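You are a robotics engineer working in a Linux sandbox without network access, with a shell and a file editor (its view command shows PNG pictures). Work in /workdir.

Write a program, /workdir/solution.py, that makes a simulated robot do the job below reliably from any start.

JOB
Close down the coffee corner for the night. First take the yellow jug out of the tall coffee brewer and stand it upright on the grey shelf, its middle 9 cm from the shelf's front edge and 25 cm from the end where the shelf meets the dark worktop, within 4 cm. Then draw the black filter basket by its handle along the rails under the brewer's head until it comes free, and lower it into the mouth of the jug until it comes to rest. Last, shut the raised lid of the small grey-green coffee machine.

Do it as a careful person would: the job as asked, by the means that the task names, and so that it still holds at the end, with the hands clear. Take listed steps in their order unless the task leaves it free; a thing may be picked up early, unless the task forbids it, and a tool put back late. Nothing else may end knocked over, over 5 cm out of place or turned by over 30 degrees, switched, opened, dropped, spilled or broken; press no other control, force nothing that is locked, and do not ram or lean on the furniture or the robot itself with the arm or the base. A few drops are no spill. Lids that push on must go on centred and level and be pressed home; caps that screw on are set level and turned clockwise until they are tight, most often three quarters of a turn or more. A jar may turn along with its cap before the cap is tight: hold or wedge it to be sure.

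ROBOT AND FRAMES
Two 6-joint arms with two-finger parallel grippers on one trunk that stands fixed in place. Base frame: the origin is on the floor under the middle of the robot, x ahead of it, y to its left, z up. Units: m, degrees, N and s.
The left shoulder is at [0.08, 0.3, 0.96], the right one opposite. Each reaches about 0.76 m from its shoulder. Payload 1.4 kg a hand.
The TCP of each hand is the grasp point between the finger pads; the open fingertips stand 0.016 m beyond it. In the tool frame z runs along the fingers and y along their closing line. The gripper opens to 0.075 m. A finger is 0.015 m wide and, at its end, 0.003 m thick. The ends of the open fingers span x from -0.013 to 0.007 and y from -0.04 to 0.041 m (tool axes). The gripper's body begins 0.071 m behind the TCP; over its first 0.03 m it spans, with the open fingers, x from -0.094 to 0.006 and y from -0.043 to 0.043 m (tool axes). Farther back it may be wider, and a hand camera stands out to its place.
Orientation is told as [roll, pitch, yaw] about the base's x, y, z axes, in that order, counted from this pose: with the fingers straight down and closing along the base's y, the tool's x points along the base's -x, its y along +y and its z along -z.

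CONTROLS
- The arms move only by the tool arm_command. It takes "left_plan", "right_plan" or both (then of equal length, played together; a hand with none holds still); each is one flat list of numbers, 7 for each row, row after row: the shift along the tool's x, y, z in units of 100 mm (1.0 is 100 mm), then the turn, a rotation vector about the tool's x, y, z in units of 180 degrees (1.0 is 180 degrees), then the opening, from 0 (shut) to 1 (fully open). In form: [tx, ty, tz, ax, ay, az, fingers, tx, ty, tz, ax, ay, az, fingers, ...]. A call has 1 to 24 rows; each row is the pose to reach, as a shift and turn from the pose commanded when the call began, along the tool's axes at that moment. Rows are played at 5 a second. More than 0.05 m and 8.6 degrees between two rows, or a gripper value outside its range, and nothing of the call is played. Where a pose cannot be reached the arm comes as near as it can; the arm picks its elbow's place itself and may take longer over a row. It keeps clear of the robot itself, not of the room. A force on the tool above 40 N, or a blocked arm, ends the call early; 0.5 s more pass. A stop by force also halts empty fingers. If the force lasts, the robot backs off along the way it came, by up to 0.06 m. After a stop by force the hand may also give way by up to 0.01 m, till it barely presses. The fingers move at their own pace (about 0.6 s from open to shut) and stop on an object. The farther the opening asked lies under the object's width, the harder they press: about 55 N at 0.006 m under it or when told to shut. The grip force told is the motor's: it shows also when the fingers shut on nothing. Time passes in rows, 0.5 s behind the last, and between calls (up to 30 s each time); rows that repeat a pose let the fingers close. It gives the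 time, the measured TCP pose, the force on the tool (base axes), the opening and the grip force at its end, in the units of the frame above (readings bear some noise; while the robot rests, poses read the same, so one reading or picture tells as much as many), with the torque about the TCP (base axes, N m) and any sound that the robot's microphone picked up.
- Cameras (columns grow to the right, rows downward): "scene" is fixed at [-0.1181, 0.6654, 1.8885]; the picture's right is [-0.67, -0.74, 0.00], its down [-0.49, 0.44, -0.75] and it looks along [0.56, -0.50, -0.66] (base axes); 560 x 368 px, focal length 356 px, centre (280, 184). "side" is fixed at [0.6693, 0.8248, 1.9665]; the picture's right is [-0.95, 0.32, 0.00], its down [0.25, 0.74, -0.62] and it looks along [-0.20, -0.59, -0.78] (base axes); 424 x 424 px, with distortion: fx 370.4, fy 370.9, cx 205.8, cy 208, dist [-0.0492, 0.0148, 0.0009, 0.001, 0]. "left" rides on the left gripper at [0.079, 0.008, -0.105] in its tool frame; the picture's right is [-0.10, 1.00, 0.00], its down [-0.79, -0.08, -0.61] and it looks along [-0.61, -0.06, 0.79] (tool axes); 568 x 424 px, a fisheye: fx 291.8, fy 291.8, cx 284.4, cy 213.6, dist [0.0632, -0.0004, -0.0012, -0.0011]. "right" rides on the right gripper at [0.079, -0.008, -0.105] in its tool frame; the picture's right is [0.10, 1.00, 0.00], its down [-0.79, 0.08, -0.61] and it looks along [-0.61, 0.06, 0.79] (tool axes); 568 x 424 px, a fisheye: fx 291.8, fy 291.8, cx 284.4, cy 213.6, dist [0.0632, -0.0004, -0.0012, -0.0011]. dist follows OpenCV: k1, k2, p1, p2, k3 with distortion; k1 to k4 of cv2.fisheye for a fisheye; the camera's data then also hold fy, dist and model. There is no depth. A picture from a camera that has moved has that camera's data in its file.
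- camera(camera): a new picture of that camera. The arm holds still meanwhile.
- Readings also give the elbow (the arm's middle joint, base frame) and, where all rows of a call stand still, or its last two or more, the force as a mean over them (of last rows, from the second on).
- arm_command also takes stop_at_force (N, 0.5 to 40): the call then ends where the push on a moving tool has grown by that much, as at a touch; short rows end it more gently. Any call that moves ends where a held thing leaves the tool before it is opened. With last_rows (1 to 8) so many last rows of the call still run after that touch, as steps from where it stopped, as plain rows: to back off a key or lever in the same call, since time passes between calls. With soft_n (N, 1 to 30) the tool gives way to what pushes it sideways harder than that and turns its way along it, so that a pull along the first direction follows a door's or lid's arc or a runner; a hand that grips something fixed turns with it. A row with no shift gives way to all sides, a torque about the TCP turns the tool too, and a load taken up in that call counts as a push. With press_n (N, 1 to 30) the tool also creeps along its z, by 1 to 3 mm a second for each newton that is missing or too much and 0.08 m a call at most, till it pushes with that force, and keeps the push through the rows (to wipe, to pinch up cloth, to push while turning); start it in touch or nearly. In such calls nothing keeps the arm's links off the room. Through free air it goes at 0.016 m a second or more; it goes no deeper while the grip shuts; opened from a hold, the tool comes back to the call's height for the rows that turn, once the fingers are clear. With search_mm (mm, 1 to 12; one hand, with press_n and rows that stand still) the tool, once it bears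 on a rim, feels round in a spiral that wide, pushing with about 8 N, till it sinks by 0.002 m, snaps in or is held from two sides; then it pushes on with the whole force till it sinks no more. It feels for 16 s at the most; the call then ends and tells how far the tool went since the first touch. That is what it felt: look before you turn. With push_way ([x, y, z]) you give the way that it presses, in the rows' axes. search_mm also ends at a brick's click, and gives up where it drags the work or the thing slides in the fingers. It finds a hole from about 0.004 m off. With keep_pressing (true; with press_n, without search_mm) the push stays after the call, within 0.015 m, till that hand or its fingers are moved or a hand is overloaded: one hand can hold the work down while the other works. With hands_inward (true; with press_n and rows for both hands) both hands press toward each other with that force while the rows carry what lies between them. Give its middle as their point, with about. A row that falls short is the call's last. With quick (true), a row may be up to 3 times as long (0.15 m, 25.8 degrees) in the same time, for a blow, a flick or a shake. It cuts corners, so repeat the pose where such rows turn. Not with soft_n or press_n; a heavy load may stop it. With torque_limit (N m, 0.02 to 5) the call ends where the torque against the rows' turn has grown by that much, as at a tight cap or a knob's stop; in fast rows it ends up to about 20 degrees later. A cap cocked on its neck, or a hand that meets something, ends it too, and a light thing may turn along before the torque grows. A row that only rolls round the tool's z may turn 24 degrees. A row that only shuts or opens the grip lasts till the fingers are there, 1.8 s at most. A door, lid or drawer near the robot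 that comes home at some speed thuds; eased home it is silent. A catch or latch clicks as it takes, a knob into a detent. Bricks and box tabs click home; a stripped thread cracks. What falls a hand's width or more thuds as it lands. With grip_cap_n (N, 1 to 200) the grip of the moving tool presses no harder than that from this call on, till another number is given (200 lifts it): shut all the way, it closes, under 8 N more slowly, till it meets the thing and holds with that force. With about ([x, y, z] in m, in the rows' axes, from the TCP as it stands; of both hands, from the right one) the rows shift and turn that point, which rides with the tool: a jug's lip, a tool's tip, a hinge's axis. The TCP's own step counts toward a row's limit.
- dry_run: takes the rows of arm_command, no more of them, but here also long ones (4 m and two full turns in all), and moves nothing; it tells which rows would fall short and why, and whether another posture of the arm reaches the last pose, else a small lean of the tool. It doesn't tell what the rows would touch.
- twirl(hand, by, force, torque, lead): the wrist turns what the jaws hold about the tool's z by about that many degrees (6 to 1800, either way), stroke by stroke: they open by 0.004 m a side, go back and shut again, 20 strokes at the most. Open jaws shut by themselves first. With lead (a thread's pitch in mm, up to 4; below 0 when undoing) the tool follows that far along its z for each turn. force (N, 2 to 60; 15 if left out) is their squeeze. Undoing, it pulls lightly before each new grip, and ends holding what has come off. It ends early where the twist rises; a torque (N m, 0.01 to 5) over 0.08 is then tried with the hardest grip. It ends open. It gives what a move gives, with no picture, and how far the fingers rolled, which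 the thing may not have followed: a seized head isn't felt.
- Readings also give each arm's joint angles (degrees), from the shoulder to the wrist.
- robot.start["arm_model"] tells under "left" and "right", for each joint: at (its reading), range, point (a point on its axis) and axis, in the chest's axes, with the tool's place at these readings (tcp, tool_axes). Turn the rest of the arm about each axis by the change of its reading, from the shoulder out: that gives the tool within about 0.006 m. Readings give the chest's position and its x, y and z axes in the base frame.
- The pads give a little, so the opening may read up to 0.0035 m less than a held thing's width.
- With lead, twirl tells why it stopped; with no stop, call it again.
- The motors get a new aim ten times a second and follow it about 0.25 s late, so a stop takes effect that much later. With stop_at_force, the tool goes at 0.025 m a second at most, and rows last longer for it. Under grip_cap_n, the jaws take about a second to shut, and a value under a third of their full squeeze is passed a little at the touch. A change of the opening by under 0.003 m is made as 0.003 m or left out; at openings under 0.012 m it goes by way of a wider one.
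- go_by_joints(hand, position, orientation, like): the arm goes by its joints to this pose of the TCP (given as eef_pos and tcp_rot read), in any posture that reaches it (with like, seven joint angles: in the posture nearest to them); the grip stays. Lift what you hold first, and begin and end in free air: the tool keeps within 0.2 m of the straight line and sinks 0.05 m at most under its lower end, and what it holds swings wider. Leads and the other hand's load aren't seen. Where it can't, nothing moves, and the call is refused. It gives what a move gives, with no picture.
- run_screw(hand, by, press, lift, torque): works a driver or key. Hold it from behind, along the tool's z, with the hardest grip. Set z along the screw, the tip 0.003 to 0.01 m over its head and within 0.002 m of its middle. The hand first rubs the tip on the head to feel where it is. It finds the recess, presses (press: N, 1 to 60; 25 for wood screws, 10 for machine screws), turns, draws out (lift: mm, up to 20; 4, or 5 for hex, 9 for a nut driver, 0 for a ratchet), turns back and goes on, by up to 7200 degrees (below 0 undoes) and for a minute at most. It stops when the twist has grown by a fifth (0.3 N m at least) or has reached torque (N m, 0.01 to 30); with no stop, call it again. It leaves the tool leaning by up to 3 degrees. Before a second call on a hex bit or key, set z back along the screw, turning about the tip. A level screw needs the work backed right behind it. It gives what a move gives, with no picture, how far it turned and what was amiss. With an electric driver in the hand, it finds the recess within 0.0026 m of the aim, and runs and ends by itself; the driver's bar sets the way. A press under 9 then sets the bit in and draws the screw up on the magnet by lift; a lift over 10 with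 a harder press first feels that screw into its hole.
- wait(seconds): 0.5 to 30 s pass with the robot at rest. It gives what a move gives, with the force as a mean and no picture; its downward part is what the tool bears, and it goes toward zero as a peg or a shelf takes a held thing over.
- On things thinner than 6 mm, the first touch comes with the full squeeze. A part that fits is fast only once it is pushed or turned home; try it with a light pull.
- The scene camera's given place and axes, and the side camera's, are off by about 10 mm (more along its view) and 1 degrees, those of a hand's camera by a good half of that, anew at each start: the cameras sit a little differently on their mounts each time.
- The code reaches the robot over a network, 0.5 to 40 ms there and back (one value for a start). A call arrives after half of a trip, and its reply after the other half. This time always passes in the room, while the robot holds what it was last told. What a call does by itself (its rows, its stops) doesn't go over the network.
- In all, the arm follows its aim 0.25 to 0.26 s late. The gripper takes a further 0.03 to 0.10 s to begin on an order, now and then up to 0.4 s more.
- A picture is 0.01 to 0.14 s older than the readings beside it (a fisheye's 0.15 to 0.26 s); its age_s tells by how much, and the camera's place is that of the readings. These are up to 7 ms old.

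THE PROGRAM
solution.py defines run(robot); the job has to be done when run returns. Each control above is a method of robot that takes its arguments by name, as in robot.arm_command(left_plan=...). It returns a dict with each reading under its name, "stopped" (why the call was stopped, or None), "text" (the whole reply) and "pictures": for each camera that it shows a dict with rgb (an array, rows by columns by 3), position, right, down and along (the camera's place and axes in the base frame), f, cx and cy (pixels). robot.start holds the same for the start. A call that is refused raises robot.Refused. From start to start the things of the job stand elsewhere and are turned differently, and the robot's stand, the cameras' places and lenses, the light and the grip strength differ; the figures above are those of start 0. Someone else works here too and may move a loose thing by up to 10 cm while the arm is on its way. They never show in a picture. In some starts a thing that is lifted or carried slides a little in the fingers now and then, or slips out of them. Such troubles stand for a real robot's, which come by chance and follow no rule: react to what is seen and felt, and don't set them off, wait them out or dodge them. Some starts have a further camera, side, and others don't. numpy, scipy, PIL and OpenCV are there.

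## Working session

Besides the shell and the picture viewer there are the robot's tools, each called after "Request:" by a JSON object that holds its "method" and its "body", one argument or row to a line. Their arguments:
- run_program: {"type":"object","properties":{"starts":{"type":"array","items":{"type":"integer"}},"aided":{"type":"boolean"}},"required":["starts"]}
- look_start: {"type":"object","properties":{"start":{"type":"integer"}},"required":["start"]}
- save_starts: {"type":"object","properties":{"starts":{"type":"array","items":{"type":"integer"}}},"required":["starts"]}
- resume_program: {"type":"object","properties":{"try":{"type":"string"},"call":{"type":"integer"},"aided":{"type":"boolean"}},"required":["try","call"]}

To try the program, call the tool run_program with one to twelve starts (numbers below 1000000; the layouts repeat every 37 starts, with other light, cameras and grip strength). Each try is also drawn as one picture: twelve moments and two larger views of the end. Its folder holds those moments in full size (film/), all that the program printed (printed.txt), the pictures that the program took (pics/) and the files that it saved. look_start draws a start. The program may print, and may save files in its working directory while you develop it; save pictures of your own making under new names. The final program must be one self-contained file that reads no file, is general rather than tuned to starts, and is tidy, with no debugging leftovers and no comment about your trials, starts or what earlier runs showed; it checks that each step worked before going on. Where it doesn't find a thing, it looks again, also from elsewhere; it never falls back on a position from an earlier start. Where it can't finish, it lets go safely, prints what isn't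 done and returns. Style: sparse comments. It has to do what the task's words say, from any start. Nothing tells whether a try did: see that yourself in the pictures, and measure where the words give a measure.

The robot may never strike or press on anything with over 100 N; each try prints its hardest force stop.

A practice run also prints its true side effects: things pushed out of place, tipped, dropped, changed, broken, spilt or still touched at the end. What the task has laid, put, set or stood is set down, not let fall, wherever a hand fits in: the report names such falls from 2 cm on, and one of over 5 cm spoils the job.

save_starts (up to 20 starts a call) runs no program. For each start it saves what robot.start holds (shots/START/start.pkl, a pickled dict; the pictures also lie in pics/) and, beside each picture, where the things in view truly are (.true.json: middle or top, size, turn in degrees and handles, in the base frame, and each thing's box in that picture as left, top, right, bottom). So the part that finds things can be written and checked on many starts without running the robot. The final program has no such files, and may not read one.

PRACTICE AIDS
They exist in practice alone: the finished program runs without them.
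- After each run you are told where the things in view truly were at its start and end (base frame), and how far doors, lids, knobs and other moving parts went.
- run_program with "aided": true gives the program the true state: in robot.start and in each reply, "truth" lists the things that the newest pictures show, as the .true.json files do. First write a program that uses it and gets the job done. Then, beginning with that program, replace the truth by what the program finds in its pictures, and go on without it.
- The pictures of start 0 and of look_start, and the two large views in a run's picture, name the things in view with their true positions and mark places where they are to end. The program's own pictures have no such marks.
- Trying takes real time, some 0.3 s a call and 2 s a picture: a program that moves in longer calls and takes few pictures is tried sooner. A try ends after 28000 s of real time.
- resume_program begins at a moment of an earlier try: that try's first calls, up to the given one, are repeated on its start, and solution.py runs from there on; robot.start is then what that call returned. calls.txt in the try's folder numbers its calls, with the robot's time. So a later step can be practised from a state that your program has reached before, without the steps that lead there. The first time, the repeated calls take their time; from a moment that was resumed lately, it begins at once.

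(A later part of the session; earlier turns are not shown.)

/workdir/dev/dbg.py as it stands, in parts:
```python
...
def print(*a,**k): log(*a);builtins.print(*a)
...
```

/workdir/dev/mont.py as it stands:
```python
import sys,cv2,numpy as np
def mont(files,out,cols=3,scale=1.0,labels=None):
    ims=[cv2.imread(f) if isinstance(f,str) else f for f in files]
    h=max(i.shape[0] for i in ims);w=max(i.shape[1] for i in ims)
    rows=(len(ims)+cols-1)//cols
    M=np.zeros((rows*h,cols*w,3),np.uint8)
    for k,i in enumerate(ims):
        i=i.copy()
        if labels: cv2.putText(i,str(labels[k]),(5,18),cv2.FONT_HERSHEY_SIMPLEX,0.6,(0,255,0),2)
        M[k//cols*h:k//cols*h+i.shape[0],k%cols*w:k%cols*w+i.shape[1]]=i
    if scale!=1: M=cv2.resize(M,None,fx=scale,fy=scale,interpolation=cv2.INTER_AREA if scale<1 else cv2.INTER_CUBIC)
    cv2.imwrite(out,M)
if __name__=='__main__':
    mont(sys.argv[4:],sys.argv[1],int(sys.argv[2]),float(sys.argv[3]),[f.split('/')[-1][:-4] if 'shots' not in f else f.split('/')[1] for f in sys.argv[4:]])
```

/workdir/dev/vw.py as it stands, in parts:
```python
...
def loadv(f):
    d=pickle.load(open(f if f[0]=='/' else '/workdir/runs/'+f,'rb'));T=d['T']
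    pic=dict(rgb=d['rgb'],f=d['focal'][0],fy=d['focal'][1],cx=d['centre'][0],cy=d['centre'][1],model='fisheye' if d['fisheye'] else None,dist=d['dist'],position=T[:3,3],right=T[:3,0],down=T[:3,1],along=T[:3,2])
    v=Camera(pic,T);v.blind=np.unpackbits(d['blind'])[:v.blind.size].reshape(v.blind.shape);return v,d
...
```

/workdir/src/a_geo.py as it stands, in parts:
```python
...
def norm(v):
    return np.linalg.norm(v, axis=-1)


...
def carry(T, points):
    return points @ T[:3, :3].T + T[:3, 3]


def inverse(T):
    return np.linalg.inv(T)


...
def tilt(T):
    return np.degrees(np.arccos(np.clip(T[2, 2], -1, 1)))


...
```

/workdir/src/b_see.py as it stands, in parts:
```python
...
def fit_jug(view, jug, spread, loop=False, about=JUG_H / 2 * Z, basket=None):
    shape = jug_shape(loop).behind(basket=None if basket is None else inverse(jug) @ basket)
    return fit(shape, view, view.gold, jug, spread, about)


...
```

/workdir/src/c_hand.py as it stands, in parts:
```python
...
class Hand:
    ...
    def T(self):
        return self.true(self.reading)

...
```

View /workdir/runs/035_start182/film.png

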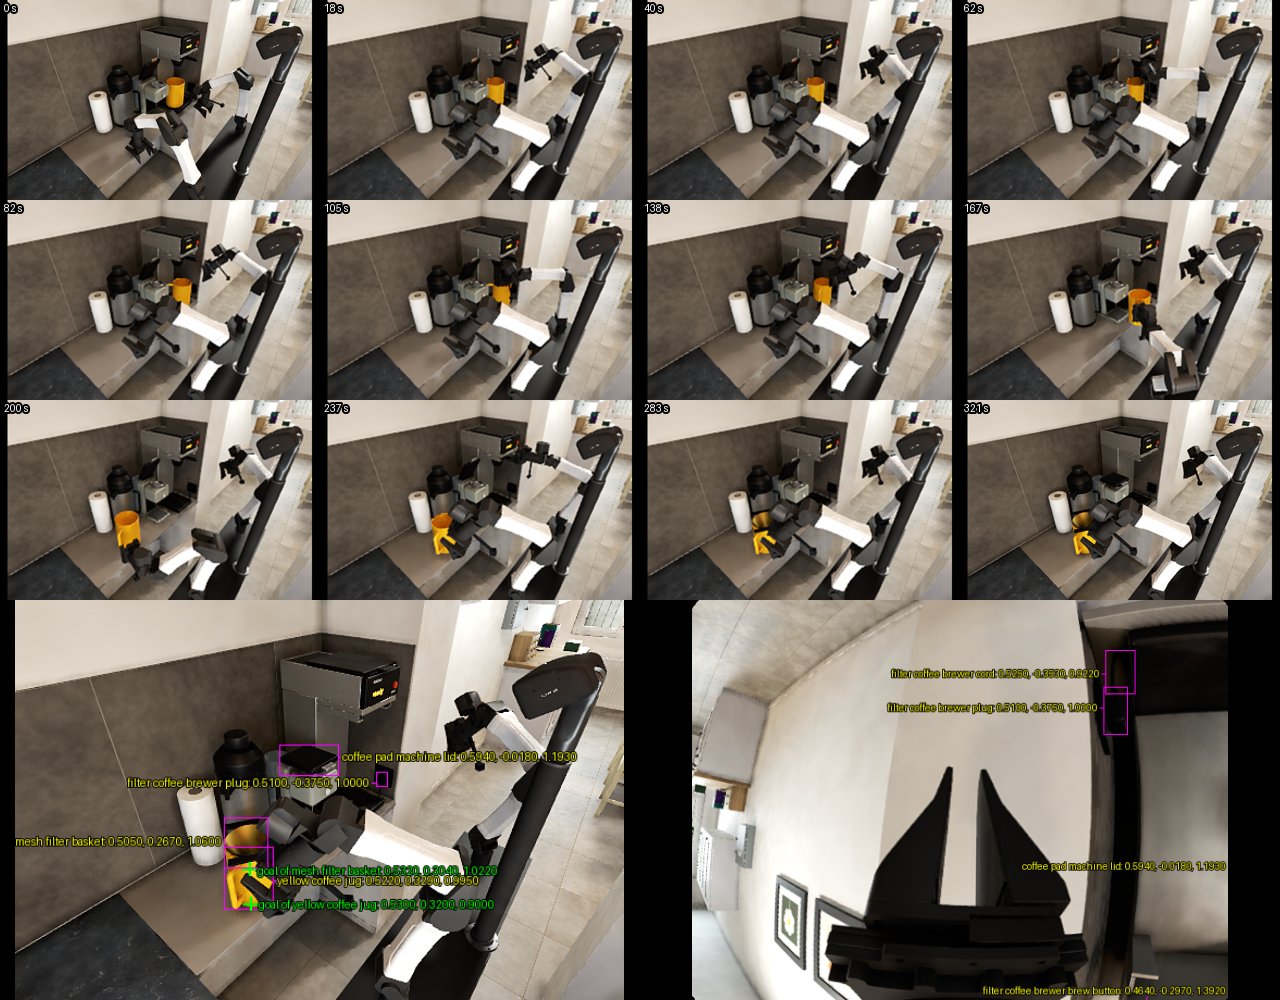

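```bash
cd /workdir; sed -n '/^-- move_jug/,$p' runs/035_start182/log.txt | cut -c1-190 | sed -n 118,215p
```

```text
-- park t 137.6
77 err [-1. -1. -2.] 0.6 right p [-0.171 -1.     0.248] az,dip [-35.2  50.6] lag [-1. -1. -2.] F [-0.3, 1.7, -3.0] open 0.075 0.1
78 err [-5.4  3.9  0.5] 0.6 left p [-0.043 -0.66   0.154] az,dip [-28.9   0.6] lag [-5.4  3.9  0.5] F [-1.3, 4.5, -0.2] open 0.05 0.0
79 align left 0.69 shift [ 10.7 -16.  -15.4] turn [5.1 0.  1.8]
79   fit jug 0.59 [ 0.065 -0.802  0.028] yaw 109.9 tilt 0.1 toward 18 | was [ 0.066 -0.802  0.028] | 
-- grasp t 146.9
80 err [-5.1 -3.  -6.4] 1.2 left p [-0.041 -0.665  0.147] az,dip [-30.4   1.2] lag [-5.1 -3.  -6.4] F [1.6, -4.1, 0.5] open 0.05 0.1
81 trim left p [-0.036 -0.661  0.154] az,dip [-30.2  -0.2] lag [-4.9 -1.8 -5.2] F [0.1, -0.5, -1.1] open 0.05 0.0
82 err [-8.7 -0.6  5.2] 0.5 left p [ 0.025 -0.703  0.158] az,dip [-30.2  -0.4] lag [-8.7 -0.6  5.2] F [-2.7, 3.7, -1.3] open 0.05 0.1
83 trim left p [ 0.034 -0.702  0.148] az,dip [-30.3   0.3] lag [-8.3 -0.2  0.4] F [-3.2, 3.9, 0.0] open 0.05 0.0
84 trim left p [ 0.034 -0.703  0.152] az,dip [-30.2   0.4] lag [-7.2 -1.1 -1. ] F [-2.9, 2.6, -0.2] open 0.05 0.2
85 grip 0.000 left p [ 0.035 -0.703  0.153] az,dip [-30.1   0.3] lag [-6.6 -1.2  0.1] F [-2.2, 1.5, -0.4] open 0.0147 56.1
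86   fit jug 0.48 [ 0.076 -0.801  0.032] yaw 112.3 tilt 2.3 toward 158 | was [ 0.065 -0.802  0.028] | 
86   fit jug 0.5 [ 0.079 -0.803  0.031] yaw 112.2 tilt 4.1 toward 156 | was [ 0.065 -0.802  0.028] | 
86   fit jug 0.5 [ 0.08  -0.803  0.031] yaw 112.4 tilt 4.6 toward 154 | was [ 0.065 -0.802  0.028] | 
87 err [ -3.9  -0.2 -10.2] 2.0 left p [ 0.029 -0.704  0.165] az,dip [-32.1   4.5] lag [ -3.   -0.  -41.7] F [0.9, 0.2, -5.5] open 0.0147 55.8
88   fit jug 0.52 [ 0.061 -0.8    0.038] yaw 110.3 tilt 0.9 toward -71 | was [ 0.059 -0.799  0.038] | 
88   fit jug 0.52 [ 0.062 -0.801  0.037] yaw 110.3 tilt 0.3 toward -135 | was [ 0.059 -0.799  0.038] | 
88   fit jug 0.52 [ 0.063 -0.802  0.037] yaw 110.3 tilt 0.3 toward -174 | was [ 0.059 -0.799  0.038] | 
89 err [ -6.1  -0.9 -10.3] 3.5 left p [-0.08  -0.63   0.194] az,dip [-31.5   7. ] lag [ -5.3  -0.8 -35.9] F [1.6, -4.6, -2.5] open 0.0147 55.8
90   fit jug 0.59 [-0.06  -0.72   0.063] yaw 110.1 tilt 6.4 toward -30 | was [-0.051 -0.721  0.063] | 
90   fit jug 0.64 [-0.061 -0.717  0.064] yaw 110.4 tilt 7.6 toward -37 | was [-0.051 -0.721  0.063] | 
90   fit jug 0.65 [-0.061 -0.716  0.064] yaw 110.7 tilt 8.1 toward -39 | was [-0.051 -0.721  0.063] | 
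91 err [ -4.4   0.3 -11.8] 3.5 left p [-0.078 -0.488  0.197] az,dip [-31.1   3. ] lag [ -2.9   0.1 -34.9] F [1.8, -2.0, -2.0] open 0.0147 56.0
92   fit jug 0.35 [-0.049 -0.577  0.077] yaw 115.0 tilt 4.7 toward -2 | was [-0.051 -0.58   0.072] | 
92   fit jug 0.57 [-0.052 -0.57   0.079] yaw 116.7 tilt 6.7 toward -30 | was [-0.051 -0.58   0.072] | 
92   fit jug 0.57 [-0.052 -0.569  0.079] yaw 116.8 tilt 6.9 toward -31 | was [-0.051 -0.58   0.072] | 
93 err [ -5.    0.2 -13.5] 3.9 left p [-0.047 -0.358  0.189] az,dip [-36.6  -0.9] lag [ -4.7  -0.5 -28.6] F [-3.5, -1.5, -4.8] open 0.0147 56.0
94   fit jug 0.5 [-0.026 -0.45   0.077] yaw 111.5 tilt 3.0 toward 16 | was [-0.025 -0.45   0.077] | 
94   fit jug 0.54 [-0.026 -0.45   0.073] yaw 111.5 tilt 3.0 toward 18 | was [-0.025 -0.45   0.077] | 
94   fit jug 0.54 [-0.026 -0.45   0.072] yaw 111.4 tilt 3.0 toward 21 | was [-0.025 -0.45   0.077] | 
95 err [-2.4 -0.6 -6.1] 2.2 left p [ 0.021 -0.24   0.182] az,dip [-36.8  -1.9] lag [ -3.6  -2.1 -17.4] F [-3.7, -2.2, -3.8] open 0.0147 55.3
96   fit jug 0.49 [ 0.045 -0.334  0.072] yaw 111.0 tilt 2.3 toward 59 | was [ 0.044 -0.333  0.071] | 
96   fit jug 0.52 [ 0.046 -0.336  0.058] yaw 111.0 tilt 3.7 toward 104 | was [ 0.044 -0.333  0.071] | 
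96   fit jug 0.57 [ 0.047 -0.337  0.056] yaw 111.0 tilt 4.4 toward 107 | was [ 0.044 -0.333  0.071] | 
97 err [-3.5 -1.1 -3.4] 2.2 left p [ 0.06  -0.178  0.144] az,dip [-30.5   2.7] lag [ -4.1  -1.2 -15.8] F [4.5, 3.2, -2.2] open 0.0145 56.1
98   fit jug 0.55 [ 0.085 -0.261  0.007] yaw 117.7 tilt 2.9 toward -16 | was [ 0.088 -0.265  0.012] | 
98   fit jug 0.56 [ 0.083 -0.26   0.006] yaw 117.7 tilt 3.7 toward -19 | was [ 0.088 -0.265  0.012] | 
98   fit jug 0.62 [ 0.08  -0.258  0.006] yaw 117.6 tilt 5.0 toward -22 | was [ 0.088 -0.265  0.012] | 
-- set_down t 177.7
99 err [-1.2 -0.9  0. ] 1.5 left p [ 0.064 -0.178  0.133] az,dip [-30.7  -1.4] lag [ -2.8  -2.5 -12. ] F [1.7, 0.8, -1.6] open 0.0145 56.1
100 err [ -2.5  -1.8 -10.6] 2.6 left p [ 0.063 -0.179  0.123] az,dip [-30.9  -0.7] lag [ -2.5  -1.8 -10.6] F [-0.4, -0.1, -1.1] open 0.0145 56.1
101 err [-2.3 -2.  -7.7] 2.0 left p [ 0.063 -0.179  0.115] az,dip [-31.  -1.] lag [-2.3 -2.  -7.7] F [0.1, 0.6, 0.4] open 0.0145 55.9
102 err [-2.1 -2.5 -1.1] 1.0 left p [ 0.063 -0.18   0.114] az,dip [-31.2  -1.5] lag [-2.1 -2.5 -1.1] F [0.5, 0.0, 1.8] open 0.0145 56.4
-- let_go t 184.0
103 grip 0.050 left p [ 0.063 -0.18   0.116] az,dip [-31.3  -1.8] lag [-2.3 -3.1  0.7] F [-2.0, -0.2, 0.7] open 0.0504 0.0
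104 err [ 1.8 -0.5  0.5] 0.4 left p [-0.004 -0.139  0.114] az,dip [-31.6  -1.9] lag [ 1.8 -0.5  0.5] F [2.6, 1.0, -1.0] open 0.0504 0.0
105 err [-1.8 -0.5  0.2] 0.8 left p [-0.1   -0.319  0.268] az,dip [19.1 41.9] lag [-1.8 -0.5  0.2] F [-1.4, 1.0, -4.0] open 0.0745 0.1
106 align left 0.67 shift [  0.6 -16.   -7.6] turn [ 4.3  1.6 -0.7]
106   fit jug 0.8 [ 0.101 -0.289 -0.   ] yaw -0.0 tilt 0.0 toward 70 | was [ 0.094 -0.294  0.   ] | 
106   fit jug 0.83 [ 0.102 -0.289 -0.001] yaw 114.4 tilt 0.0 toward 53 | was [ 0.096 -0.262  0.   ] | 
106   fit jug 0.84 [ 0.102 -0.29  -0.001] yaw 114.2 tilt 0.0 toward 80 | was [ 0.102 -0.289 -0.001] | 
107 err [-0.9  0.7 -0.8] 0.4 left p [-0.099 -0.181  0.267] az,dip [-20.2  42.3] lag [-0.9  0.7 -0.8] F [-1.0, -2.3, -4.2] open 0.0745 0.0
108 align left 0.63 shift [  0.8 -23.4 -12.5] turn [ 1.5  2.6 -0.9]
108   fit jug 0.78 [ 0.101 -0.289 -0.001] yaw 0.0 tilt 0.0 toward -50 | was [ 0.106 -0.294  0.   ] | 
108   fit jug 0.82 [ 0.1   -0.289 -0.001] yaw 115.1 tilt 0.0 toward -49 | was [ 0.102 -0.29   0.   ] | 
108   fit jug 0.84 [ 0.102 -0.29  -0.001] yaw 114.1 tilt 0.1 toward 82 | was [ 0.101 -0.29  -0.001] | 
108   fit jug 0.82 [ 0.101 -0.29  -0.001] yaw 114.9 tilt 0.0 toward -80 | was [ 0.101 -0.29  -0.001] | 
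SURVEY [ 0.101 -0.29 ] 114 
-- move_jug t 194.3
PLAN left loop az,dip [-16.   0.] roll 0.0 G [ 0.105 -0.005  0.125] -> yaw 114
109 err [-1.2 -0.8  3.1] 0.7 left p [-0.016 -0.17   0.128] az,dip [-16.6  -0.1] lag [-1.2 -0.8  3.1] F [-1.0, 1.0, 1.2] open 0.0384 0.1
110 align left 0.61 shift [ 13.3 -20.5 -12.7] turn [-0.3  1.3  2. ]
110   fit jug 0.79 [ 0.101 -0.29  -0.   ] yaw 114.0 tilt 0.1 toward 11 | was [ 0.101 -0.29   0.   ] | 
-- grasp t 198.1
111 err [ 0.8 -0.7  2.7] 0.5 left p [-0.014 -0.171  0.128] az,dip [-16.4  -0.2] lag [ 0.8 -0.7  2.7] F [2.4, 1.4, -0.7] open 0.0384 0.0
112 trim left p [-0.015 -0.171  0.124] az,dip [-16.2   0.4] lag [ 0.4 -1.1  1.3] F [0.3, -1.6, -0.9] open 0.0384 0.0
113 err [-2.6 -2.7 -1.1] 0.8 left p [ 0.059 -0.195  0.124] az,dip [-16.4   0.1] lag [-2.6 -2.7 -1.1] F [-3.6, -1.4, 0.8] open 0.0384 0.0
114 trim left p [ 0.062 -0.193  0.124] az,dip [-16.3   0.2] lag [-2.7 -3.7 -2.1] F [-2.4, -0.9, 1.5] open 0.0384 0.1
115 grip 0.000 left p [ 0.062 -0.193  0.124] az,dip [-16.    0.1] lag [-2.1 -3.2 -1.6] F [-1.8, -0.1, 0.5] open 0.0147 55.8
116   fit jug 0.59 [ 0.1   -0.291  0.   ] yaw 113.7 tilt 0.4 toward 27 | was [ 0.101 -0.29   0.   ] | 
116   fit jug 0.6 [ 0.1  -0.29  0.  ] yaw 113.7 tilt 0.5 toward 20 | was [ 0.101 -0.29   0.   ] | 
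116   fit jug 0.59 [ 0.1  -0.29  0.  ] yaw 113.7 tilt 0.5 toward 16 | was [ 0.101 -0.29   0.   ] | 
117 err [ -2.9  -0.9 -16.9] 3.9 left p [ 0.059 -0.194  0.135] az,dip [-15.9   2.6] lag [ -3.7  -0.7 -32.6] F [0.4, 0.7, -4.7] open 0.0147 56.3
118   fit jug 0.59 [ 0.09  -0.295  0.012] yaw 113.9 tilt 3.9 toward 28 | was [ 0.09  -0.295  0.012] | 
118   fit jug 0.59 [ 0.09  -0.295  0.012] yaw 113.9 tilt 3.9 toward 27 | was [ 0.09  -0.295  0.012] | 
118   fit jug 0.58 [ 0.09  -0.295  0.012] yaw 113.9 tilt 3.9 toward 27 | was [ 0.09  -0.295  0.012] | 
119 err [-1.3 -1.5 -5.1] 2.5 left p [ 0.055 -0.166  0.134] az,dip [-16.1   1.3] lag [ -2.3  -1.6 -19.4] F [0.1, 0.5, -1.0] open 0.0147 55.4
120   fit jug 0.6 [ 0.088 -0.267  0.012] yaw 113.6 tilt 2.9 toward 28 | was [ 0.089 -0.267  0.011] | 
120   fit jug 0.59 [ 0.088 -0.266  0.012] yaw 113.6 tilt 2.9 toward 25 | was [ 0.089 -0.267  0.011] | 
120   fit jug 0.59 [ 0.088 -0.266  0.012] yaw 113.6 tilt 2.9 toward 24 | was [ 0.089 -0.267  0.011] | 
-- set_down t 212.0
121 err [-1.7 -1.6  1.6] 1.4 left p [ 0.054 -0.166  0.125] az,dip [-16.    0.3] lag [ -3.1  -2.  -12.4] F [-0.6, 0.3, 0.6] open 0.0147 56.2
122 err [-1.4 -1.5  0.8] 0.6 left p [ 0.055 -0.166  0.124] az,dip [-16.1  -0.3] lag [-1.4 -1.5  0.8] F [-0.1, -0.2, 2.8] open 0.0147 56.2
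-- let_go t 215.6
123 grip 0.038 left p [ 0.055 -0.166  0.124] az,dip [-16.   -0.3] lag [-1.3 -1.5  0.8] F [-0.6, 1.2, 0.6] open 0.0378 0.0
124 err [ 1.4 -0.6 -1.9] 0.6 left p [-0.021 -0.145  0.121] az,dip [-16.5   0. ] lag [ 1.4 -0.6 -1.9] F [2.4, 1.1, 0.6] open 0.0378 0.0
125 err [-5.   0.4  0.9] 0.9 left p [-0.103 -0.318  0.269] az,dip [18.9 42. ] lag [-5.   0.4  0.9] F [-1.0, 1.0, -4.0] open 0.0748 0.1
126 align left 0.69 shift [  0.7 -16.5  -6.2] turn [ 4.5  1.6 -0.7]
126   fit jug 0.78 [ 0.094 -0.264 -0.   ] yaw -0.0 tilt 0.0 toward 51 | was [ 0.082 -0.264  0.   ] | 
126   fit jug 0.82 [ 0.095 -0.263 -0.001] yaw 113.6 tilt 0.0 toward 83 | was [ 0.095 -0.262  0.   ] | 
126   fit jug 0.83 [ 0.096 -0.263 -0.001] yaw 113.7 tilt 0.0 toward 77 | was [ 0.095 -0.263 -0.001] | 
127 err [-1.9 -3.8  1.5] 0.3 left p [-0.1   -0.185  0.27 ] az,dip [-20.2  42.2] lag [-1.9 -3.8  1.5] F [-0.9, -1.7, -3.1] open 0.0748 0.1
128 align left 0.64 shift [  0.7 -22.5 -12.6] turn [ 1.5  2.6 -0.9]
128   fit jug 0.75 [ 0.096 -0.263 -0.001] yaw 0.0 tilt 0.0 toward 10 | was [ 0.106 -0.27   0.   ] | 
128   fit jug 0.8 [ 0.095 -0.263 -0.001] yaw 114.5 tilt 0.0 toward -11 | was [ 0.096 -0.263  0.   ] | 
128   fit jug 0.83 [ 0.095 -0.263 -0.001] yaw 113.6 tilt 0.0 toward 83 | was [ 0.096 -0.263 -0.001] | 
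128   fit jug 0.81 [ 0.096 -0.263 -0.001] yaw 114.3 tilt 0.0 toward -12 | was [ 0.096 -0.263 -0.001] | 
```

```bash
cd /workdir; grep -n -B14 -A12 'STOP' runs/035_start166/log.txt | cut -c1-190
```

```text
40-25   fit jug 0.76 [ 0.147 -0.811  0.028] yaw 55.8 tilt 1.6 toward -38 | was [ 0.146 -0.817  0.028] | 
41-25   fit jug 0.76 [ 0.147 -0.811  0.028] yaw 54.7 tilt 1.6 toward -42 | was [ 0.146 -0.817  0.028] | 
42-26 err [ 1.   3.2 -4.2] 1.4 right p [ 0.149 -0.876  0.222] az,dip [ 2.4 15. ] lag [  1.3   1.7 -27.3] F [1.2, 0.3, -3.0] open 0.0082 60.0
43-27   fit jug 0.72 [ 0.149 -0.814  0.031] yaw 57.8 tilt 0.1 toward 79 | was [ 0.144 -0.81   0.032] | 
44-27   fit jug 0.72 [ 0.148 -0.815  0.03 ] yaw 57.4 tilt 0.6 toward 53 | was [ 0.144 -0.81   0.032] | 
45-27   fit jug 0.73 [ 0.148 -0.815  0.03 ] yaw 57.0 tilt 0.4 toward 65 | was [ 0.144 -0.81   0.032] | 
46-28 err [ 1.2 -2.1  6.4] 0.7 right p [ 0.058 -0.863  0.232] az,dip [13.2 14.7] lag [  1.3  -4.2 -12.9] F [3.8, -0.1, 0.2] open 0.0037 59.6
47-29   fit jug 0.7 [ 0.089 -0.807  0.038] yaw 63.7 tilt 9.0 toward 163 | was [ 0.047 -0.8    0.042] | 
48-29   fit jug 0.74 [ 0.093 -0.806  0.04 ] yaw 62.5 tilt 10.3 toward 167 | was [ 0.047 -0.8    0.042] | 
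49-29   fit jug 0.75 [ 0.093 -0.807  0.04 ] yaw 60.0 tilt 10.3 toward 165 | was [ 0.047 -0.8    0.042] | 
50-30 err [-6.8  0.2 -6.3] 2.0 right p [ 0.046 -0.864  0.221] az,dip [23.4 25.5] lag [ -6.1  -3.3 -23.5] F [-3.6, 0.9, -6.1] open 0.0037 59.5
51-31   fit jug 0.8 [ 0.038 -0.793  0.03 ] yaw 67.0 tilt 1.1 toward -21 | was [ 0.032 -0.8    0.029] | 
52-31   fit jug 0.76 [ 0.039 -0.792  0.031] yaw 67.3 tilt 0.8 toward -79 | was [ 0.032 -0.8    0.029] | 
53-31   fit jug 0.77 [ 0.038 -0.792  0.031] yaw 66.5 tilt 0.9 toward -43 | was [ 0.032 -0.8    0.029] | 
54:  STOP 32 stopped in row 8 (right hand): the arm was blocked; the commanded pose is now the measured one
55-33 renewed None right p [ 0.064 -0.862  0.221] az,dip [30.8 27.3] lag [  1.   -3.4 -15.3] F [2.6, -0.1, -3.2] open 0.0037 60.2
56-33 err [-21.3   6.9  -5.3] 2.7 right p [ 0.064 -0.862  0.221] az,dip [30.8 27.3] lag [  1.   -3.4 -15.3] F [2.6, -0.1, -3.2] open 0.0037 60.2
57-34   fit jug 0.76 [ 0.04  -0.799  0.029] yaw 75.0 tilt 2.8 toward 9 | was [ 0.041 -0.795  0.03 ] | 
58-34   fit jug 0.76 [ 0.04  -0.799  0.029] yaw 75.2 tilt 2.8 toward 8 | was [ 0.041 -0.795  0.03 ] | 
59-34   fit jug 0.76 [ 0.04  -0.799  0.029] yaw 75.5 tilt 2.8 toward 8 | was [ 0.041 -0.795  0.03 ] | 
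60--- set_down t 52.0
61-35 err [-11.9   3.8   1.9] 1.1 right p [ 0.073 -0.86   0.223] az,dip [30.7 25.7] lag [-10.5  -0.1 -15.3] F [-6.7, 2.0, -4.1] open 0.0037 59.7
62-36 err [-8.7  2.5  0.2] 1.4 right p [ 0.077 -0.862  0.221] az,dip [30.2 25.7] lag [-8.7  2.5  0.2] F [-4.8, 0.9, -1.4] open 0.0037 59.6
63--- let_go t 56.2
64-37 grip 0.036 right p [ 0.077 -0.862  0.221] az,dip [29.8 26. ] lag [-8.7  2.   0. ] F [-2.0, -0.1, -1.6] open 0.0354 0.0
65-38 err [ 2.4 -0.9 -6.4] 0.8 right p [ 0.011 -0.903  0.264] az,dip [29.9 26.5] lag [ 2.4 -0.9 -6.4] F [0.9, 0.2, -2.1] open 0.0354 0.2
66-39 err [ 2.7 -1.7 -4.7] 0.5 right p [-0.065 -0.875  0.263] az,dip [20.5 42.3] lag [ 2.7 -1.7 -4.7] F [0.9, -1.0, -1.4] open 0.0745 0.0
```

```bash
cd /workdir; cat dev/mm.py; ls runs/035_start182 | grep jug.jpg | tr '\n' ' '; python dev/mm.py 3 0.55 '035_start182/v086_jug.jpg' '035_start182/v090_jug.jpg' '035_start182/v092_jug.jpg' '035_start182/v096_jug.jpg' '035_start182/v098_jug.jpg' '035_start182/v116_jug.jpg'
```

```text
import sys,glob,cv2
sys.path.insert(0,'/workdir/dev')
from mont import mont
cols,sc=int(sys.argv[1]),float(sys.argv[2]);fs=[f for p in sys.argv[3:] for f in sorted(glob.glob('/workdir/runs/'+p))]
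ims=[cv2.imread(f) for f in fs]
ims=[i[::-1,::-1] if '/pics/' in f and ('left' in f or 'right' in f) else i for i,f in zip(ims,fs)]
w=max(i.shape[1] for i in ims);ims=[cv2.resize(i,None,fx=w/i.shape[1],fy=w/i.shape[1]) for i in ims]
mont(ims,'/workdir/dev/m.png',cols,sc,[f.split('/')[3][4:]+' '+f.split('/')[-1][:-4] for f in fs])
v010_jug.jpg v012_jug.jpg v015_jug.jpg v017_jug.jpg v020_jug.jpg v022_jug.jpg v029_jug.jpg v031_jug.jpg v033_jug.jpg v035_jug.jpg v037_jug.jpg v043_jug.jpg v045_jug.jpg v048_jug.jpg v051_jug.jpg v059_jug.jpg v061_jug.jpg v063_jug.jpg v065_jug.jpg v067_jug.jpg v074_jug.jpg v076_jug.jpg v079_jug.jpg v086_jug.jpg v088_jug.jpg v090_jug.jpg v092_jug.jpg v094_jug.jpg v096_jug.jpg v098_jug.jpg v106_jug.jpg v108_jug.jpg v110_jug.jpg v116_jug.jpg v118_jug.jpg v120_jug.jpg v126_jug.jpg v128_jug.jpg v147_jug.jpg v152_jug.jpg v161_jug.jpg v163_jug.jpg 
```

View /workdir/dev/m.png

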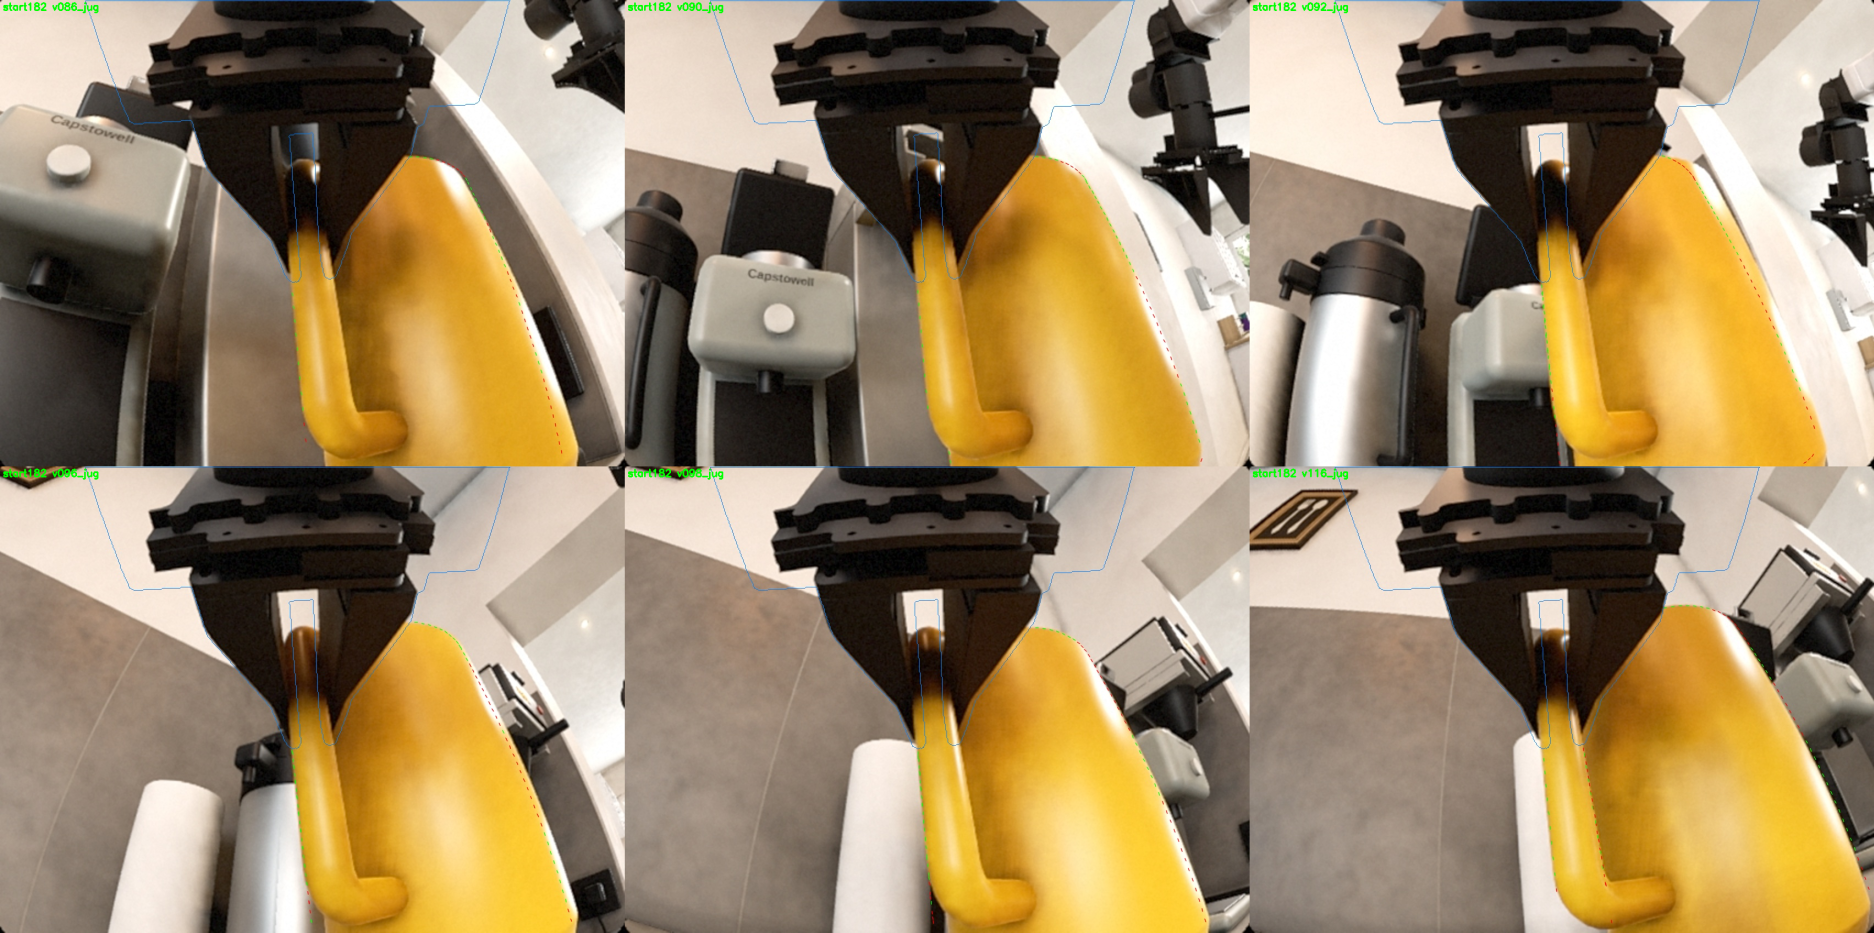

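```bash
cd /workdir; cat dev/t6.py; cat dev/vw.py; ls runs | tail -60 | tr '\n' ' '; nproc
```

```text
from vw import *
from multiprocessing import Pool
def job(f):
    v,d=loadv(f)
    if list(d.get('spread',[]))!=[0.004, 0.004, 0.006, 0.05, 0.05, 0.05]: return None
    a=d['about'];P=d['prior']
    if a[2]>.17: return None
    axis=P[:3,:3].T@v.T[:3,0]
    out=[]
    for sp in (np.array(d['spread']),np.r_[.003,.003,.014,.05+.06*abs(axis)],np.r_[.006,.006,.02,.15+.15*abs(axis)]):
        m,J=fit_jug(v,P,sp,True,a)
        D=inverse(P)@J;s=carry(D,a)-a
        out.append((m,1000*s[2],1000*np.hypot(*s[:2]),tilt(D),bearing(D[:3,0]),1000*(J[2,3]-P[2,3])))
    return f[14:],np.array(out)
fs=sorted(glob.glob('/workdir/runs/03[12]_*/v*_jug.pkl')+glob.glob('/workdir/runs/025_*/v*_jug.pkl'))
R=[r for r in Pool(8).map(job,fs) if r]
pickle.dump(R,open('t6.pkl','wb'))
A=np.array([r[1] for r in R]);print(len(A),'mean match',A[:,:,0].mean(0))
for n,o in R:
    if abs(o[1,5]-o[0,5])>5 or abs(o[2,5]-o[1,5])>8 or o[1,0]<.5 or abs(o[1,1])>8:
        print(n[:17],' | '.join('%.2f s%+3.0f l%2.0f t%2.0f y%+3.0f z%+3.0f'%tuple(x) for x in o))
import sys,pickle,glob,time;sys.path.insert(0,'/workdir/src');sys.path.insert(0,'/workdir/dev')
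from d_plan import *
from mont import mont
np.set_printoptions(precision=3,suppress=True,linewidth=170)
def loadv(f):
    d=pickle.load(open(f if f[0]=='/' else '/workdir/runs/'+f,'rb'));T=d['T']
    pic=dict(rgb=d['rgb'],f=d['focal'][0],fy=d['focal'][1],cx=d['centre'][0],cy=d['centre'][1],model='fisheye' if d['fisheye'] else None,dist=d['dist'],position=T[:3,3],right=T[:3,0],down=T[:3,1],along=T[:3,2])
    v=Camera(pic,T);v.blind=np.unpackbits(d['blind'])[:v.blind.size].reshape(v.blind.shape);return v,d
src=open('/workdir/dev/dbg.py').read();exec(src[src.index('def ang('):])
019_start94 019_start96 019_start99 020_start1 021_start1 021_start18 021_start21 021_start82 022_start1 022_start18 022_start82 023_start21 023_start82 024_start1 024_start18 024_start82 025_start111 025_start112 025_start113 025_start114 025_start115 025_start116 025_start117 025_start118 025_start119 025_start120 025_start121 025_start122 026_start118 027_start116 028_start116 029_start116 030_start116 031_start116 031_start118 031_start55 032_start123 032_start127 032_start129 032_start130 032_start131 032_start132 032_start137 032_start140 032_start141 032_start143 032_start144 032_start148 033_start140 034_start140 035_start140 035_start152 035_start156 035_start161 035_start162 035_start163 035_start166 035_start175 035_start176 035_start182 2
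```

```bash
cd /workdir/dev; cat > t8.py <<'EOF'
from vw import *
from multiprocessing import Pool
import os
def seqs():
    out=[]
    for r in sorted(glob.glob('/workdir/runs/035_*')+glob.glob('/workdir/runs/03[12]_*')+glob.glob('/workdir/runs/025_*')):
        cur=[]
        for f in sorted(glob.glob(r+'/v*_jug.pkl'))+[None]:
            inhand=f and pickle.load(open(f,'rb'))['spread'][0]==0.004
            if inhand: cur.append(f)
            elif cur: out.append(cur);cur=[]
    return out
def axis_of(v,P): return abs(P[:3,:3].T@v.T[:3,0])
def old(v,last,first,loop):
    P=v.T@last;a=ABOUT(v,P);best=.38;res=last
    for slide,pivot in ((0.006,0),(0.014,.06),(.02,.2)):
        m,J=fit_jug(v,P,np.r_[.004,.004,slide,.05+pivot*(.25+axis_of(v,P))],loop,a)
        if m>best+.04: best,res=m,inverse(v.T)@J
    return best,res
def mk(tiers,lat,ang,margin=.04,keep=True):
    def f(v,last,first,loop):
        best=.38;res=last
        for src,slide,pivot in tiers:
            P=v.T@(first if src=='f' else last);a=ABOUT(v,P)
            m,J=fit_jug(v,P,np.r_[lat,lat,slide,ang+pivot*(.1+axis_of(v,P))],loop,a)
            if m>best+margin: best,res=m,inverse(v.T)@J
        return best,res
    return f
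ALG=dict(old=old,
 a=mk((('f',.003,.01),('l',.003,.01),('f',.02,.15)),.0015,.012,.05),
 b=mk((('l',.002,.0),('l',.02,.15)),.001,.008,.06))
def job(s):
    global ABOUT
    v,d=loadv(s[0]);loop=d['about'][2]<.17
    tcp=carry(inverse(v.T)@d['prior'],d['about'])
    ABOUT=lambda v,P: carry(inverse(P)@v.T,tcp)
    m0,J=fit_jug(v,d['prior'],np.r_[.004,.004,.006,.05,.05,.05],loop,d['about'])
    first=inverse(v.T)@(J if m0>.42 else d['prior']);Y0=v.yellow*(v.blind==0)
    state={k:first for k in NAMES};rows=[]
    for f in s[1:]:
        v,d=loadv(f);ch=cv2.erode((abs(v.yellow*(v.blind==0)-Y0)>.8).astype(np.uint8),np.ones((3,3))).sum()
        row=[]
        for k in NAMES:
            m,state[k]=ALG[k](v,state[k],first,loop)
            D=inverse(first)@state[k];a=ABOUT(v,v.T@first)
            row.append((m,1000*(carry(D,a)-a)[2],1000*norm(D[:2,3]),tilt(D)))
        rows.append((f[-12:-8],ch,np.array(row)))
    return s[0][14:31],loop,m0,rows
if __name__=='__main__':
    NAMES=sys.argv[1:]
    S=[s for s in seqs() if len(s)>1];print(len(S))
    R=Pool(2).map(job,S,1);pickle.dump((NAMES,R),open('t8.pkl','wb'))
    for n,loop,m0,rows in R:
        print(n,'loop' if loop else 'rim ','%.2f'%m0,'ch',max(r[1] for r in rows),' | '.join('%.2f s%+3.0f l%2.0f t%2.0f'%tuple(x) for x in rows[-1][2]),'|| maxl',np.max([r[2][:,2] for r in rows],0).round())
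EOF
time OMP_NUM_THREADS=1 OPENBLAS_NUM_THREADS=1 python t8.py old a b
```

```text
67
025_start111/v023 loop 0.72 ch 8305 0.74 s -4 l 2 t 2 | 0.52 s +5 l 2 t 2 | 0.52 s +5 l 2 t 2 || maxl [6. 8. 8.]
025_start112/v028 rim  0.87 ch 4580 0.82 s -1 l 3 t 2 | 0.80 s +0 l 4 t 1 | 0.83 s -0 l 3 t 1 || maxl [4. 4. 4.]
025_start112/v052 loop 0.53 ch 7890 0.67 s -1 l 1 t 3 | 0.70 s -0 l 1 t 2 | 0.62 s -0 l 2 t 4 || maxl [1. 1. 3.]
025_start113/v027 rim  0.95 ch 10623 0.81 s -0 l18 t 6 | 0.72 s -0 l19 t 6 | 0.75 s +0 l19 t 6 || maxl [19. 22. 19.]
025_start113/v051 loop 0.47 ch 6827 0.63 s -0 l 3 t 3 | 0.61 s -1 l 1 t 3 | 0.61 s -0 l 1 t 3 || maxl [4. 1. 1.]
025_start114/v021 loop 0.43 ch 47972 0.71 s -4 l 3 t 3 | 0.58 s -4 l 2 t 3 | 0.57 s -4 l 2 t 3 || maxl [5. 5. 5.]
025_start115/v029 rim  0.69 ch 5405 0.92 s +1 l14 t 1 | 0.72 s -1 l10 t 3 | 0.68 s -1 l 9 t 2 || maxl [14. 10.  9.]
025_start115/v055 loop 0.58 ch 2832 0.82 s -2 l 8 t 5 | 0.83 s -2 l 8 t 5 | 0.82 s -2 l 8 t 5 || maxl [8. 8. 9.]
025_start116/v026 rim  0.80 ch 8859 0.66 s -3 l 9 t 1 | 0.54 s -3 l14 t 4 | 0.57 s -1 l19 t 5 || maxl [10. 14. 19.]
025_start116/v052 loop 0.61 ch 15260 0.69 s-15 l18 t 4 | 0.72 s-16 l23 t 7 | 0.72 s-16 l23 t 7 || maxl [22. 23. 24.]
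025_start117/v027 rim  0.89 ch 8778 0.89 s -0 l 2 t 1 | 0.75 s +1 l10 t 3 | 0.74 s +1 l 9 t 2 || maxl [ 5. 10.  9.]
025_start117/v054 loop 0.49 ch 2846 0.66 s -0 l 3 t 3 | 0.65 s -0 l 2 t 3 | 0.65 s -0 l 3 t 3 || maxl [6. 7. 4.]
025_start118/v027 rim  0.95 ch 8986 0.86 s -1 l22 t 4 | 0.53 s -4 l12 t 3 | 0.74 s -1 l23 t 5 || maxl [22. 12. 23.]
025_start118/v073 loop 0.47 ch 5849 0.70 s +0 l 4 t 6 | 0.70 s -0 l 4 t 6 | 0.71 s -0 l 4 t 6 || maxl [4. 4. 5.]
025_start118/v106 loop 0.72 ch 2323 0.63 s-13 l12 t 4 | 0.62 s-13 l12 t 4 | 0.60 s-11 l12 t 4 || maxl [12. 12. 12.]
025_start119/v021 loop 0.31 ch 14946 0.66 s +3 l 4 t 1 | 0.64 s +3 l 3 t 1 | 0.62 s +3 l 5 t 1 || maxl [5. 4. 5.]
025_start119/v048 loop 0.66 ch 4994 0.76 s +0 l 4 t 1 | 0.74 s -0 l 2 t 1 | 0.73 s -0 l 1 t 0 || maxl [4. 2. 1.]
025_start120/v024 loop 0.77 ch 4249 0.72 s -0 l 3 t 1 | 0.65 s +0 l 1 t 1 | 0.63 s -0 l 2 t 1 || maxl [3. 2. 3.]
025_start121/v020 loop 0.49 ch 22998 0.71 s -5 l 1 t 1 | 0.57 s -5 l 1 t 1 | 0.53 s -5 l 1 t 1 || maxl [5. 3. 1.]
025_start122/v020 loop 0.71 ch 9224 0.63 s +3 l12 t 7 | 0.47 s +2 l15 t 8 | 0.46 s +2 l15 t 8 || maxl [12. 15. 15.]
031_start116/v025 rim  0.98 ch 10865 0.80 s -6 l11 t 2 | 0.62 s -5 l13 t 4 | 0.59 s -6 l 8 t 2 || maxl [11. 13.  8.]
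031_start116/v052 loop 0.49 ch 1546 0.52 s +5 l 4 t 3 | 0.47 s +5 l 7 t 4 | 0.38 s -0 l 0 t 0 || maxl [5. 7. 0.]
031_start118/v027 rim  0.94 ch 5917 0.80 s -0 l 5 t 1 | 0.75 s +1 l 8 t 2 | 0.80 s -0 l 5 t 1 || maxl [5. 8. 5.]
031_start118/v053 loop 0.64 ch 8710 0.70 s -8 l20 t 3 | 0.70 s -8 l19 t 3 | 0.69 s -8 l19 t 3 || maxl [20. 19. 19.]
031_start55/v023_ rim  0.70 ch 605 0.86 s +2 l 5 t 2 | 0.84 s +1 l 5 t 2 | 0.81 s +1 l 4 t 1 || maxl [5. 5. 4.]
031_start55/v048_ loop 0.62 ch 640 0.83 s -0 l 2 t 1 | 0.80 s -0 l 1 t 0 | 0.81 s -0 l 1 t 0 || maxl [3. 1. 1.]
032_start123/v020 loop 0.83 ch 2407 0.92 s +2 l11 t 4 | 0.91 s +1 l11 t 4 | 0.90 s +1 l10 t 4 || maxl [11. 11. 10.]
032_start127/v023 loop 0.74 ch 10340 0.67 s +8 l27 t15 | 0.65 s +3 l34 t16 | 0.62 s +6 l35 t16 || maxl [27. 34. 35.]
032_start129/v023 rim  0.78 ch 3223 0.81 s -0 l12 t 4 | 0.76 s -0 l12 t 4 | 0.71 s -1 l11 t 3 || maxl [12. 12. 11.]
032_start129/v048 loop 0.60 ch 451 0.79 s +0 l 1 t 1 | 0.75 s +0 l 1 t 1 | 0.74 s +0 l 1 t 1 || maxl [3. 2. 3.]
032_start130/v024 loop 0.96 ch 3648 0.95 s +3 l 1 t 0 | 0.91 s +2 l 2 t 0 | 0.88 s +1 l 2 t 1 || maxl [2. 2. 2.]
032_start131/v024 loop 0.52 ch 8611 0.69 s -1 l 7 t 3 | 0.66 s -1 l10 t 4 | 0.67 s -1 l10 t 4 || maxl [10. 11. 11.]
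032_start132/v020 loop 0.52 ch 10828 0.69 s -0 l 2 t 1 | 0.68 s -0 l 1 t 1 | 0.66 s +0 l 2 t 1 || maxl [2. 1. 2.]
032_start137/v028 rim  0.98 ch 10481 0.83 s -1 l18 t 5 | 0.78 s -1 l21 t 6 | 0.81 s -1 l21 t 6 || maxl [18. 21. 21.]
032_start137/v053 loop 0.54 ch 3177 0.70 s +1 l 4 t 5 | 0.70 s +1 l 3 t 5 | 0.66 s +1 l 4 t 5 || maxl [4. 4. 4.]
032_start140/v025 rim  0.90 ch 13355 0.87 s +1 l19 t 4 | 0.77 s -1 l16 t 3 | 0.84 s -0 l19 t 4 || maxl [19. 16. 19.]
032_start140/v050 loop 0.71 ch 6510 0.62 s -1 l 4 t 2 | 0.56 s -1 l 1 t 1 | 0.57 s -0 l 3 t 2 || maxl [4. 1. 3.]
032_start140/v075 loop 0.69 ch 11547 0.58 s +3 l87 t33 | 0.38 s-21 l21 t 3 | 0.38 s-21 l21 t 3 || maxl [87. 21. 21.]
032_start141/v020 loop 0.45 ch 10286 0.77 s +1 l 5 t 1 | 0.70 s +3 l 7 t 2 | 0.38 s +0 l 0 t 0 || maxl [7. 8. 0.]
032_start143/v020 loop 0.78 ch 15093 0.80 s -4 l19 t15 | 0.72 s -5 l17 t14 | 0.71 s -5 l17 t14 || maxl [19. 17. 17.]
032_start144/v024 loop 0.94 ch 8124 0.75 s +1 l 1 t 0 | 0.69 s +1 l 1 t 0 | 0.72 s -0 l 2 t 1 || maxl [1. 1. 2.]
032_start148/v023 loop 0.70 ch 6300 0.72 s +0 l 4 t 1 | 0.67 s -0 l 2 t 1 | 0.68 s -0 l 3 t 1 || maxl [4. 4. 4.]
035_start140/v038 rim  0.95 ch 7230 0.88 s +0 l 2 t 0 | 0.88 s +0 l 1 t 0 | 0.90 s +1 l 3 t 1 || maxl [5. 1. 3.]
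035_start140/v061 loop 0.68 ch 7120 0.65 s -1 l 4 t 2 | 0.57 s -1 l 1 t 1 | 0.55 s -1 l 2 t 2 || maxl [4. 1. 2.]
035_start140/v087 loop 0.73 ch 1149 0.71 s +6 l11 t 4 | 0.67 s+10 l12 t 5 | 0.57 s -0 l 0 t 0 || maxl [11. 12.  1.]
035_start152/v027 rim  0.98 ch 6216 0.82 s -0 l 3 t 1 | 0.76 s -1 l 2 t 1 | 0.79 s -0 l 3 t 1 || maxl [4. 4. 3.]
035_start152/v053 loop 0.54 ch 1721 0.77 s -0 l 3 t 3 | 0.66 s -0 l 4 t 3 | 0.67 s -0 l 3 t 3 || maxl [6. 6. 6.]
035_start156/v021 loop 0.30 ch 21575 0.67 s +2 l 9 t 3 | 0.63 s +1 l 4 t 1 | 0.61 s +2 l 6 t 2 || maxl [9. 4. 7.]
035_start156/v047 loop 0.71 ch 4294 0.76 s -0 l 1 t 0 | 0.73 s -0 l 1 t 0 | 0.72 s -0 l 3 t 1 || maxl [2. 4. 4.]
035_start161/v020 loop 0.61 ch 14640 0.79 s +1 l 3 t 1 | 0.71 s +0 l 3 t 1 | 0.66 s -0 l11 t 4 || maxl [ 4.  3. 11.]
035_start161/v044 loop 0.93 ch 1567 0.84 s +3 l 2 t 1 | 0.81 s +1 l 1 t 0 | 0.81 s +3 l 3 t 1 || maxl [4. 3. 4.]
035_start162/v021 loop 0.55 ch 16436 0.81 s +1 l 4 t 1 | 0.63 s +0 l 2 t 1 | 0.67 s -0 l11 t 4 || maxl [ 5.  2. 11.]
035_start162/v046 loop 0.83 ch 2433 0.64 s +3 l 2 t 3 | 0.67 s +1 l 5 t 3 | 0.67 s +1 l 5 t 3 || maxl [4. 6. 5.]
035_start163/v020 loop 0.26 ch 61604 0.78 s -2 l14 t 5 | 0.73 s -2 l13 t 5 | 0.71 s -2 l13 t 5 || maxl [14. 13. 13.]
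035_start163/v044 loop 0.77 ch 3331 0.66 s +1 l10 t 5 | 0.66 s +0 l 9 t 4 | 0.61 s -1 l 7 t 4 || maxl [10.  9.  7.]
035_start166/v025 rim  0.75 ch 20041 0.77 s -1 l55 t12 | 0.60 s -5 l43 t13 | 0.66 s -3 l51 t15 || maxl [57. 43. 51.]
035_start166/v051 loop 0.58 ch 7878 0.74 s -0 l11 t 4 | 0.73 s -0 l12 t 4 | 0.72 s -0 l11 t 4 || maxl [11. 12. 11.]
035_start166/v077 loop 0.65 ch 1251 0.93 s +3 l10 t 3 | 0.86 s +8 l11 t 4 | 0.79 s +8 l11 t 4 || maxl [10. 11. 11.]
035_start175/v027 rim  0.97 ch 7776 0.86 s +1 l17 t 5 | 0.82 s +0 l17 t 5 | 0.81 s +2 l19 t 6 || maxl [17. 17. 19.]
035_start175/v050 rim  0.93 ch 9759 0.91 s +2 l16 t 3 | 0.79 s -1 l 9 t 1 | 0.78 s +0 l15 t 3 || maxl [16.  9. 15.]
035_start175/v075 loop 0.68 ch 2955 0.62 s -3 l19 t 6 | 0.52 s -2 l 6 t 1 | 0.54 s -4 l 6 t 1 || maxl [19. 12. 12.]
035_start176/v026 rim  0.97 ch 6973 0.93 s +1 l10 t 3 | 0.87 s +0 l 9 t 3 | 0.84 s -0 l 8 t 3 || maxl [10.  9.  9.]
035_start176/v051 loop 0.68 ch 8342 0.71 s +2 l 3 t 3 | 0.59 s +2 l 1 t 1 | 0.60 s +1 l 8 t 3 || maxl [9. 9. 8.]
035_start182/v029 rim  0.92 ch 6458 0.82 s +0 l 4 t 1 | 0.81 s +0 l 4 t 1 | 0.84 s +0 l 4 t 1 || maxl [4. 5. 5.]
035_start182/v059 rim  0.85 ch 7777 0.80 s -1 l 3 t 1 | 0.74 s -0 l 1 t 0 | 0.75 s -1 l 4 t 2 || maxl [ 3.  8. 11.]
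035_start182/v086 loop 0.48 ch 2039 0.54 s-10 l17 t 3 | 0.45 s -0 l 2 t 0 | 0.55 s +3 l10 t 5 || maxl [17.  8. 10.]
035_start182/v116 loop 0.59 ch 3 0.60 s +1 l 1 t 0 | 0.59 s +0 l 0 t 0 | 0.58 s +0 l 0 t 0 || maxl [1. 0. 0.]
real	3m53.186s
user	7m15.760s
sys	0m23.448s
```

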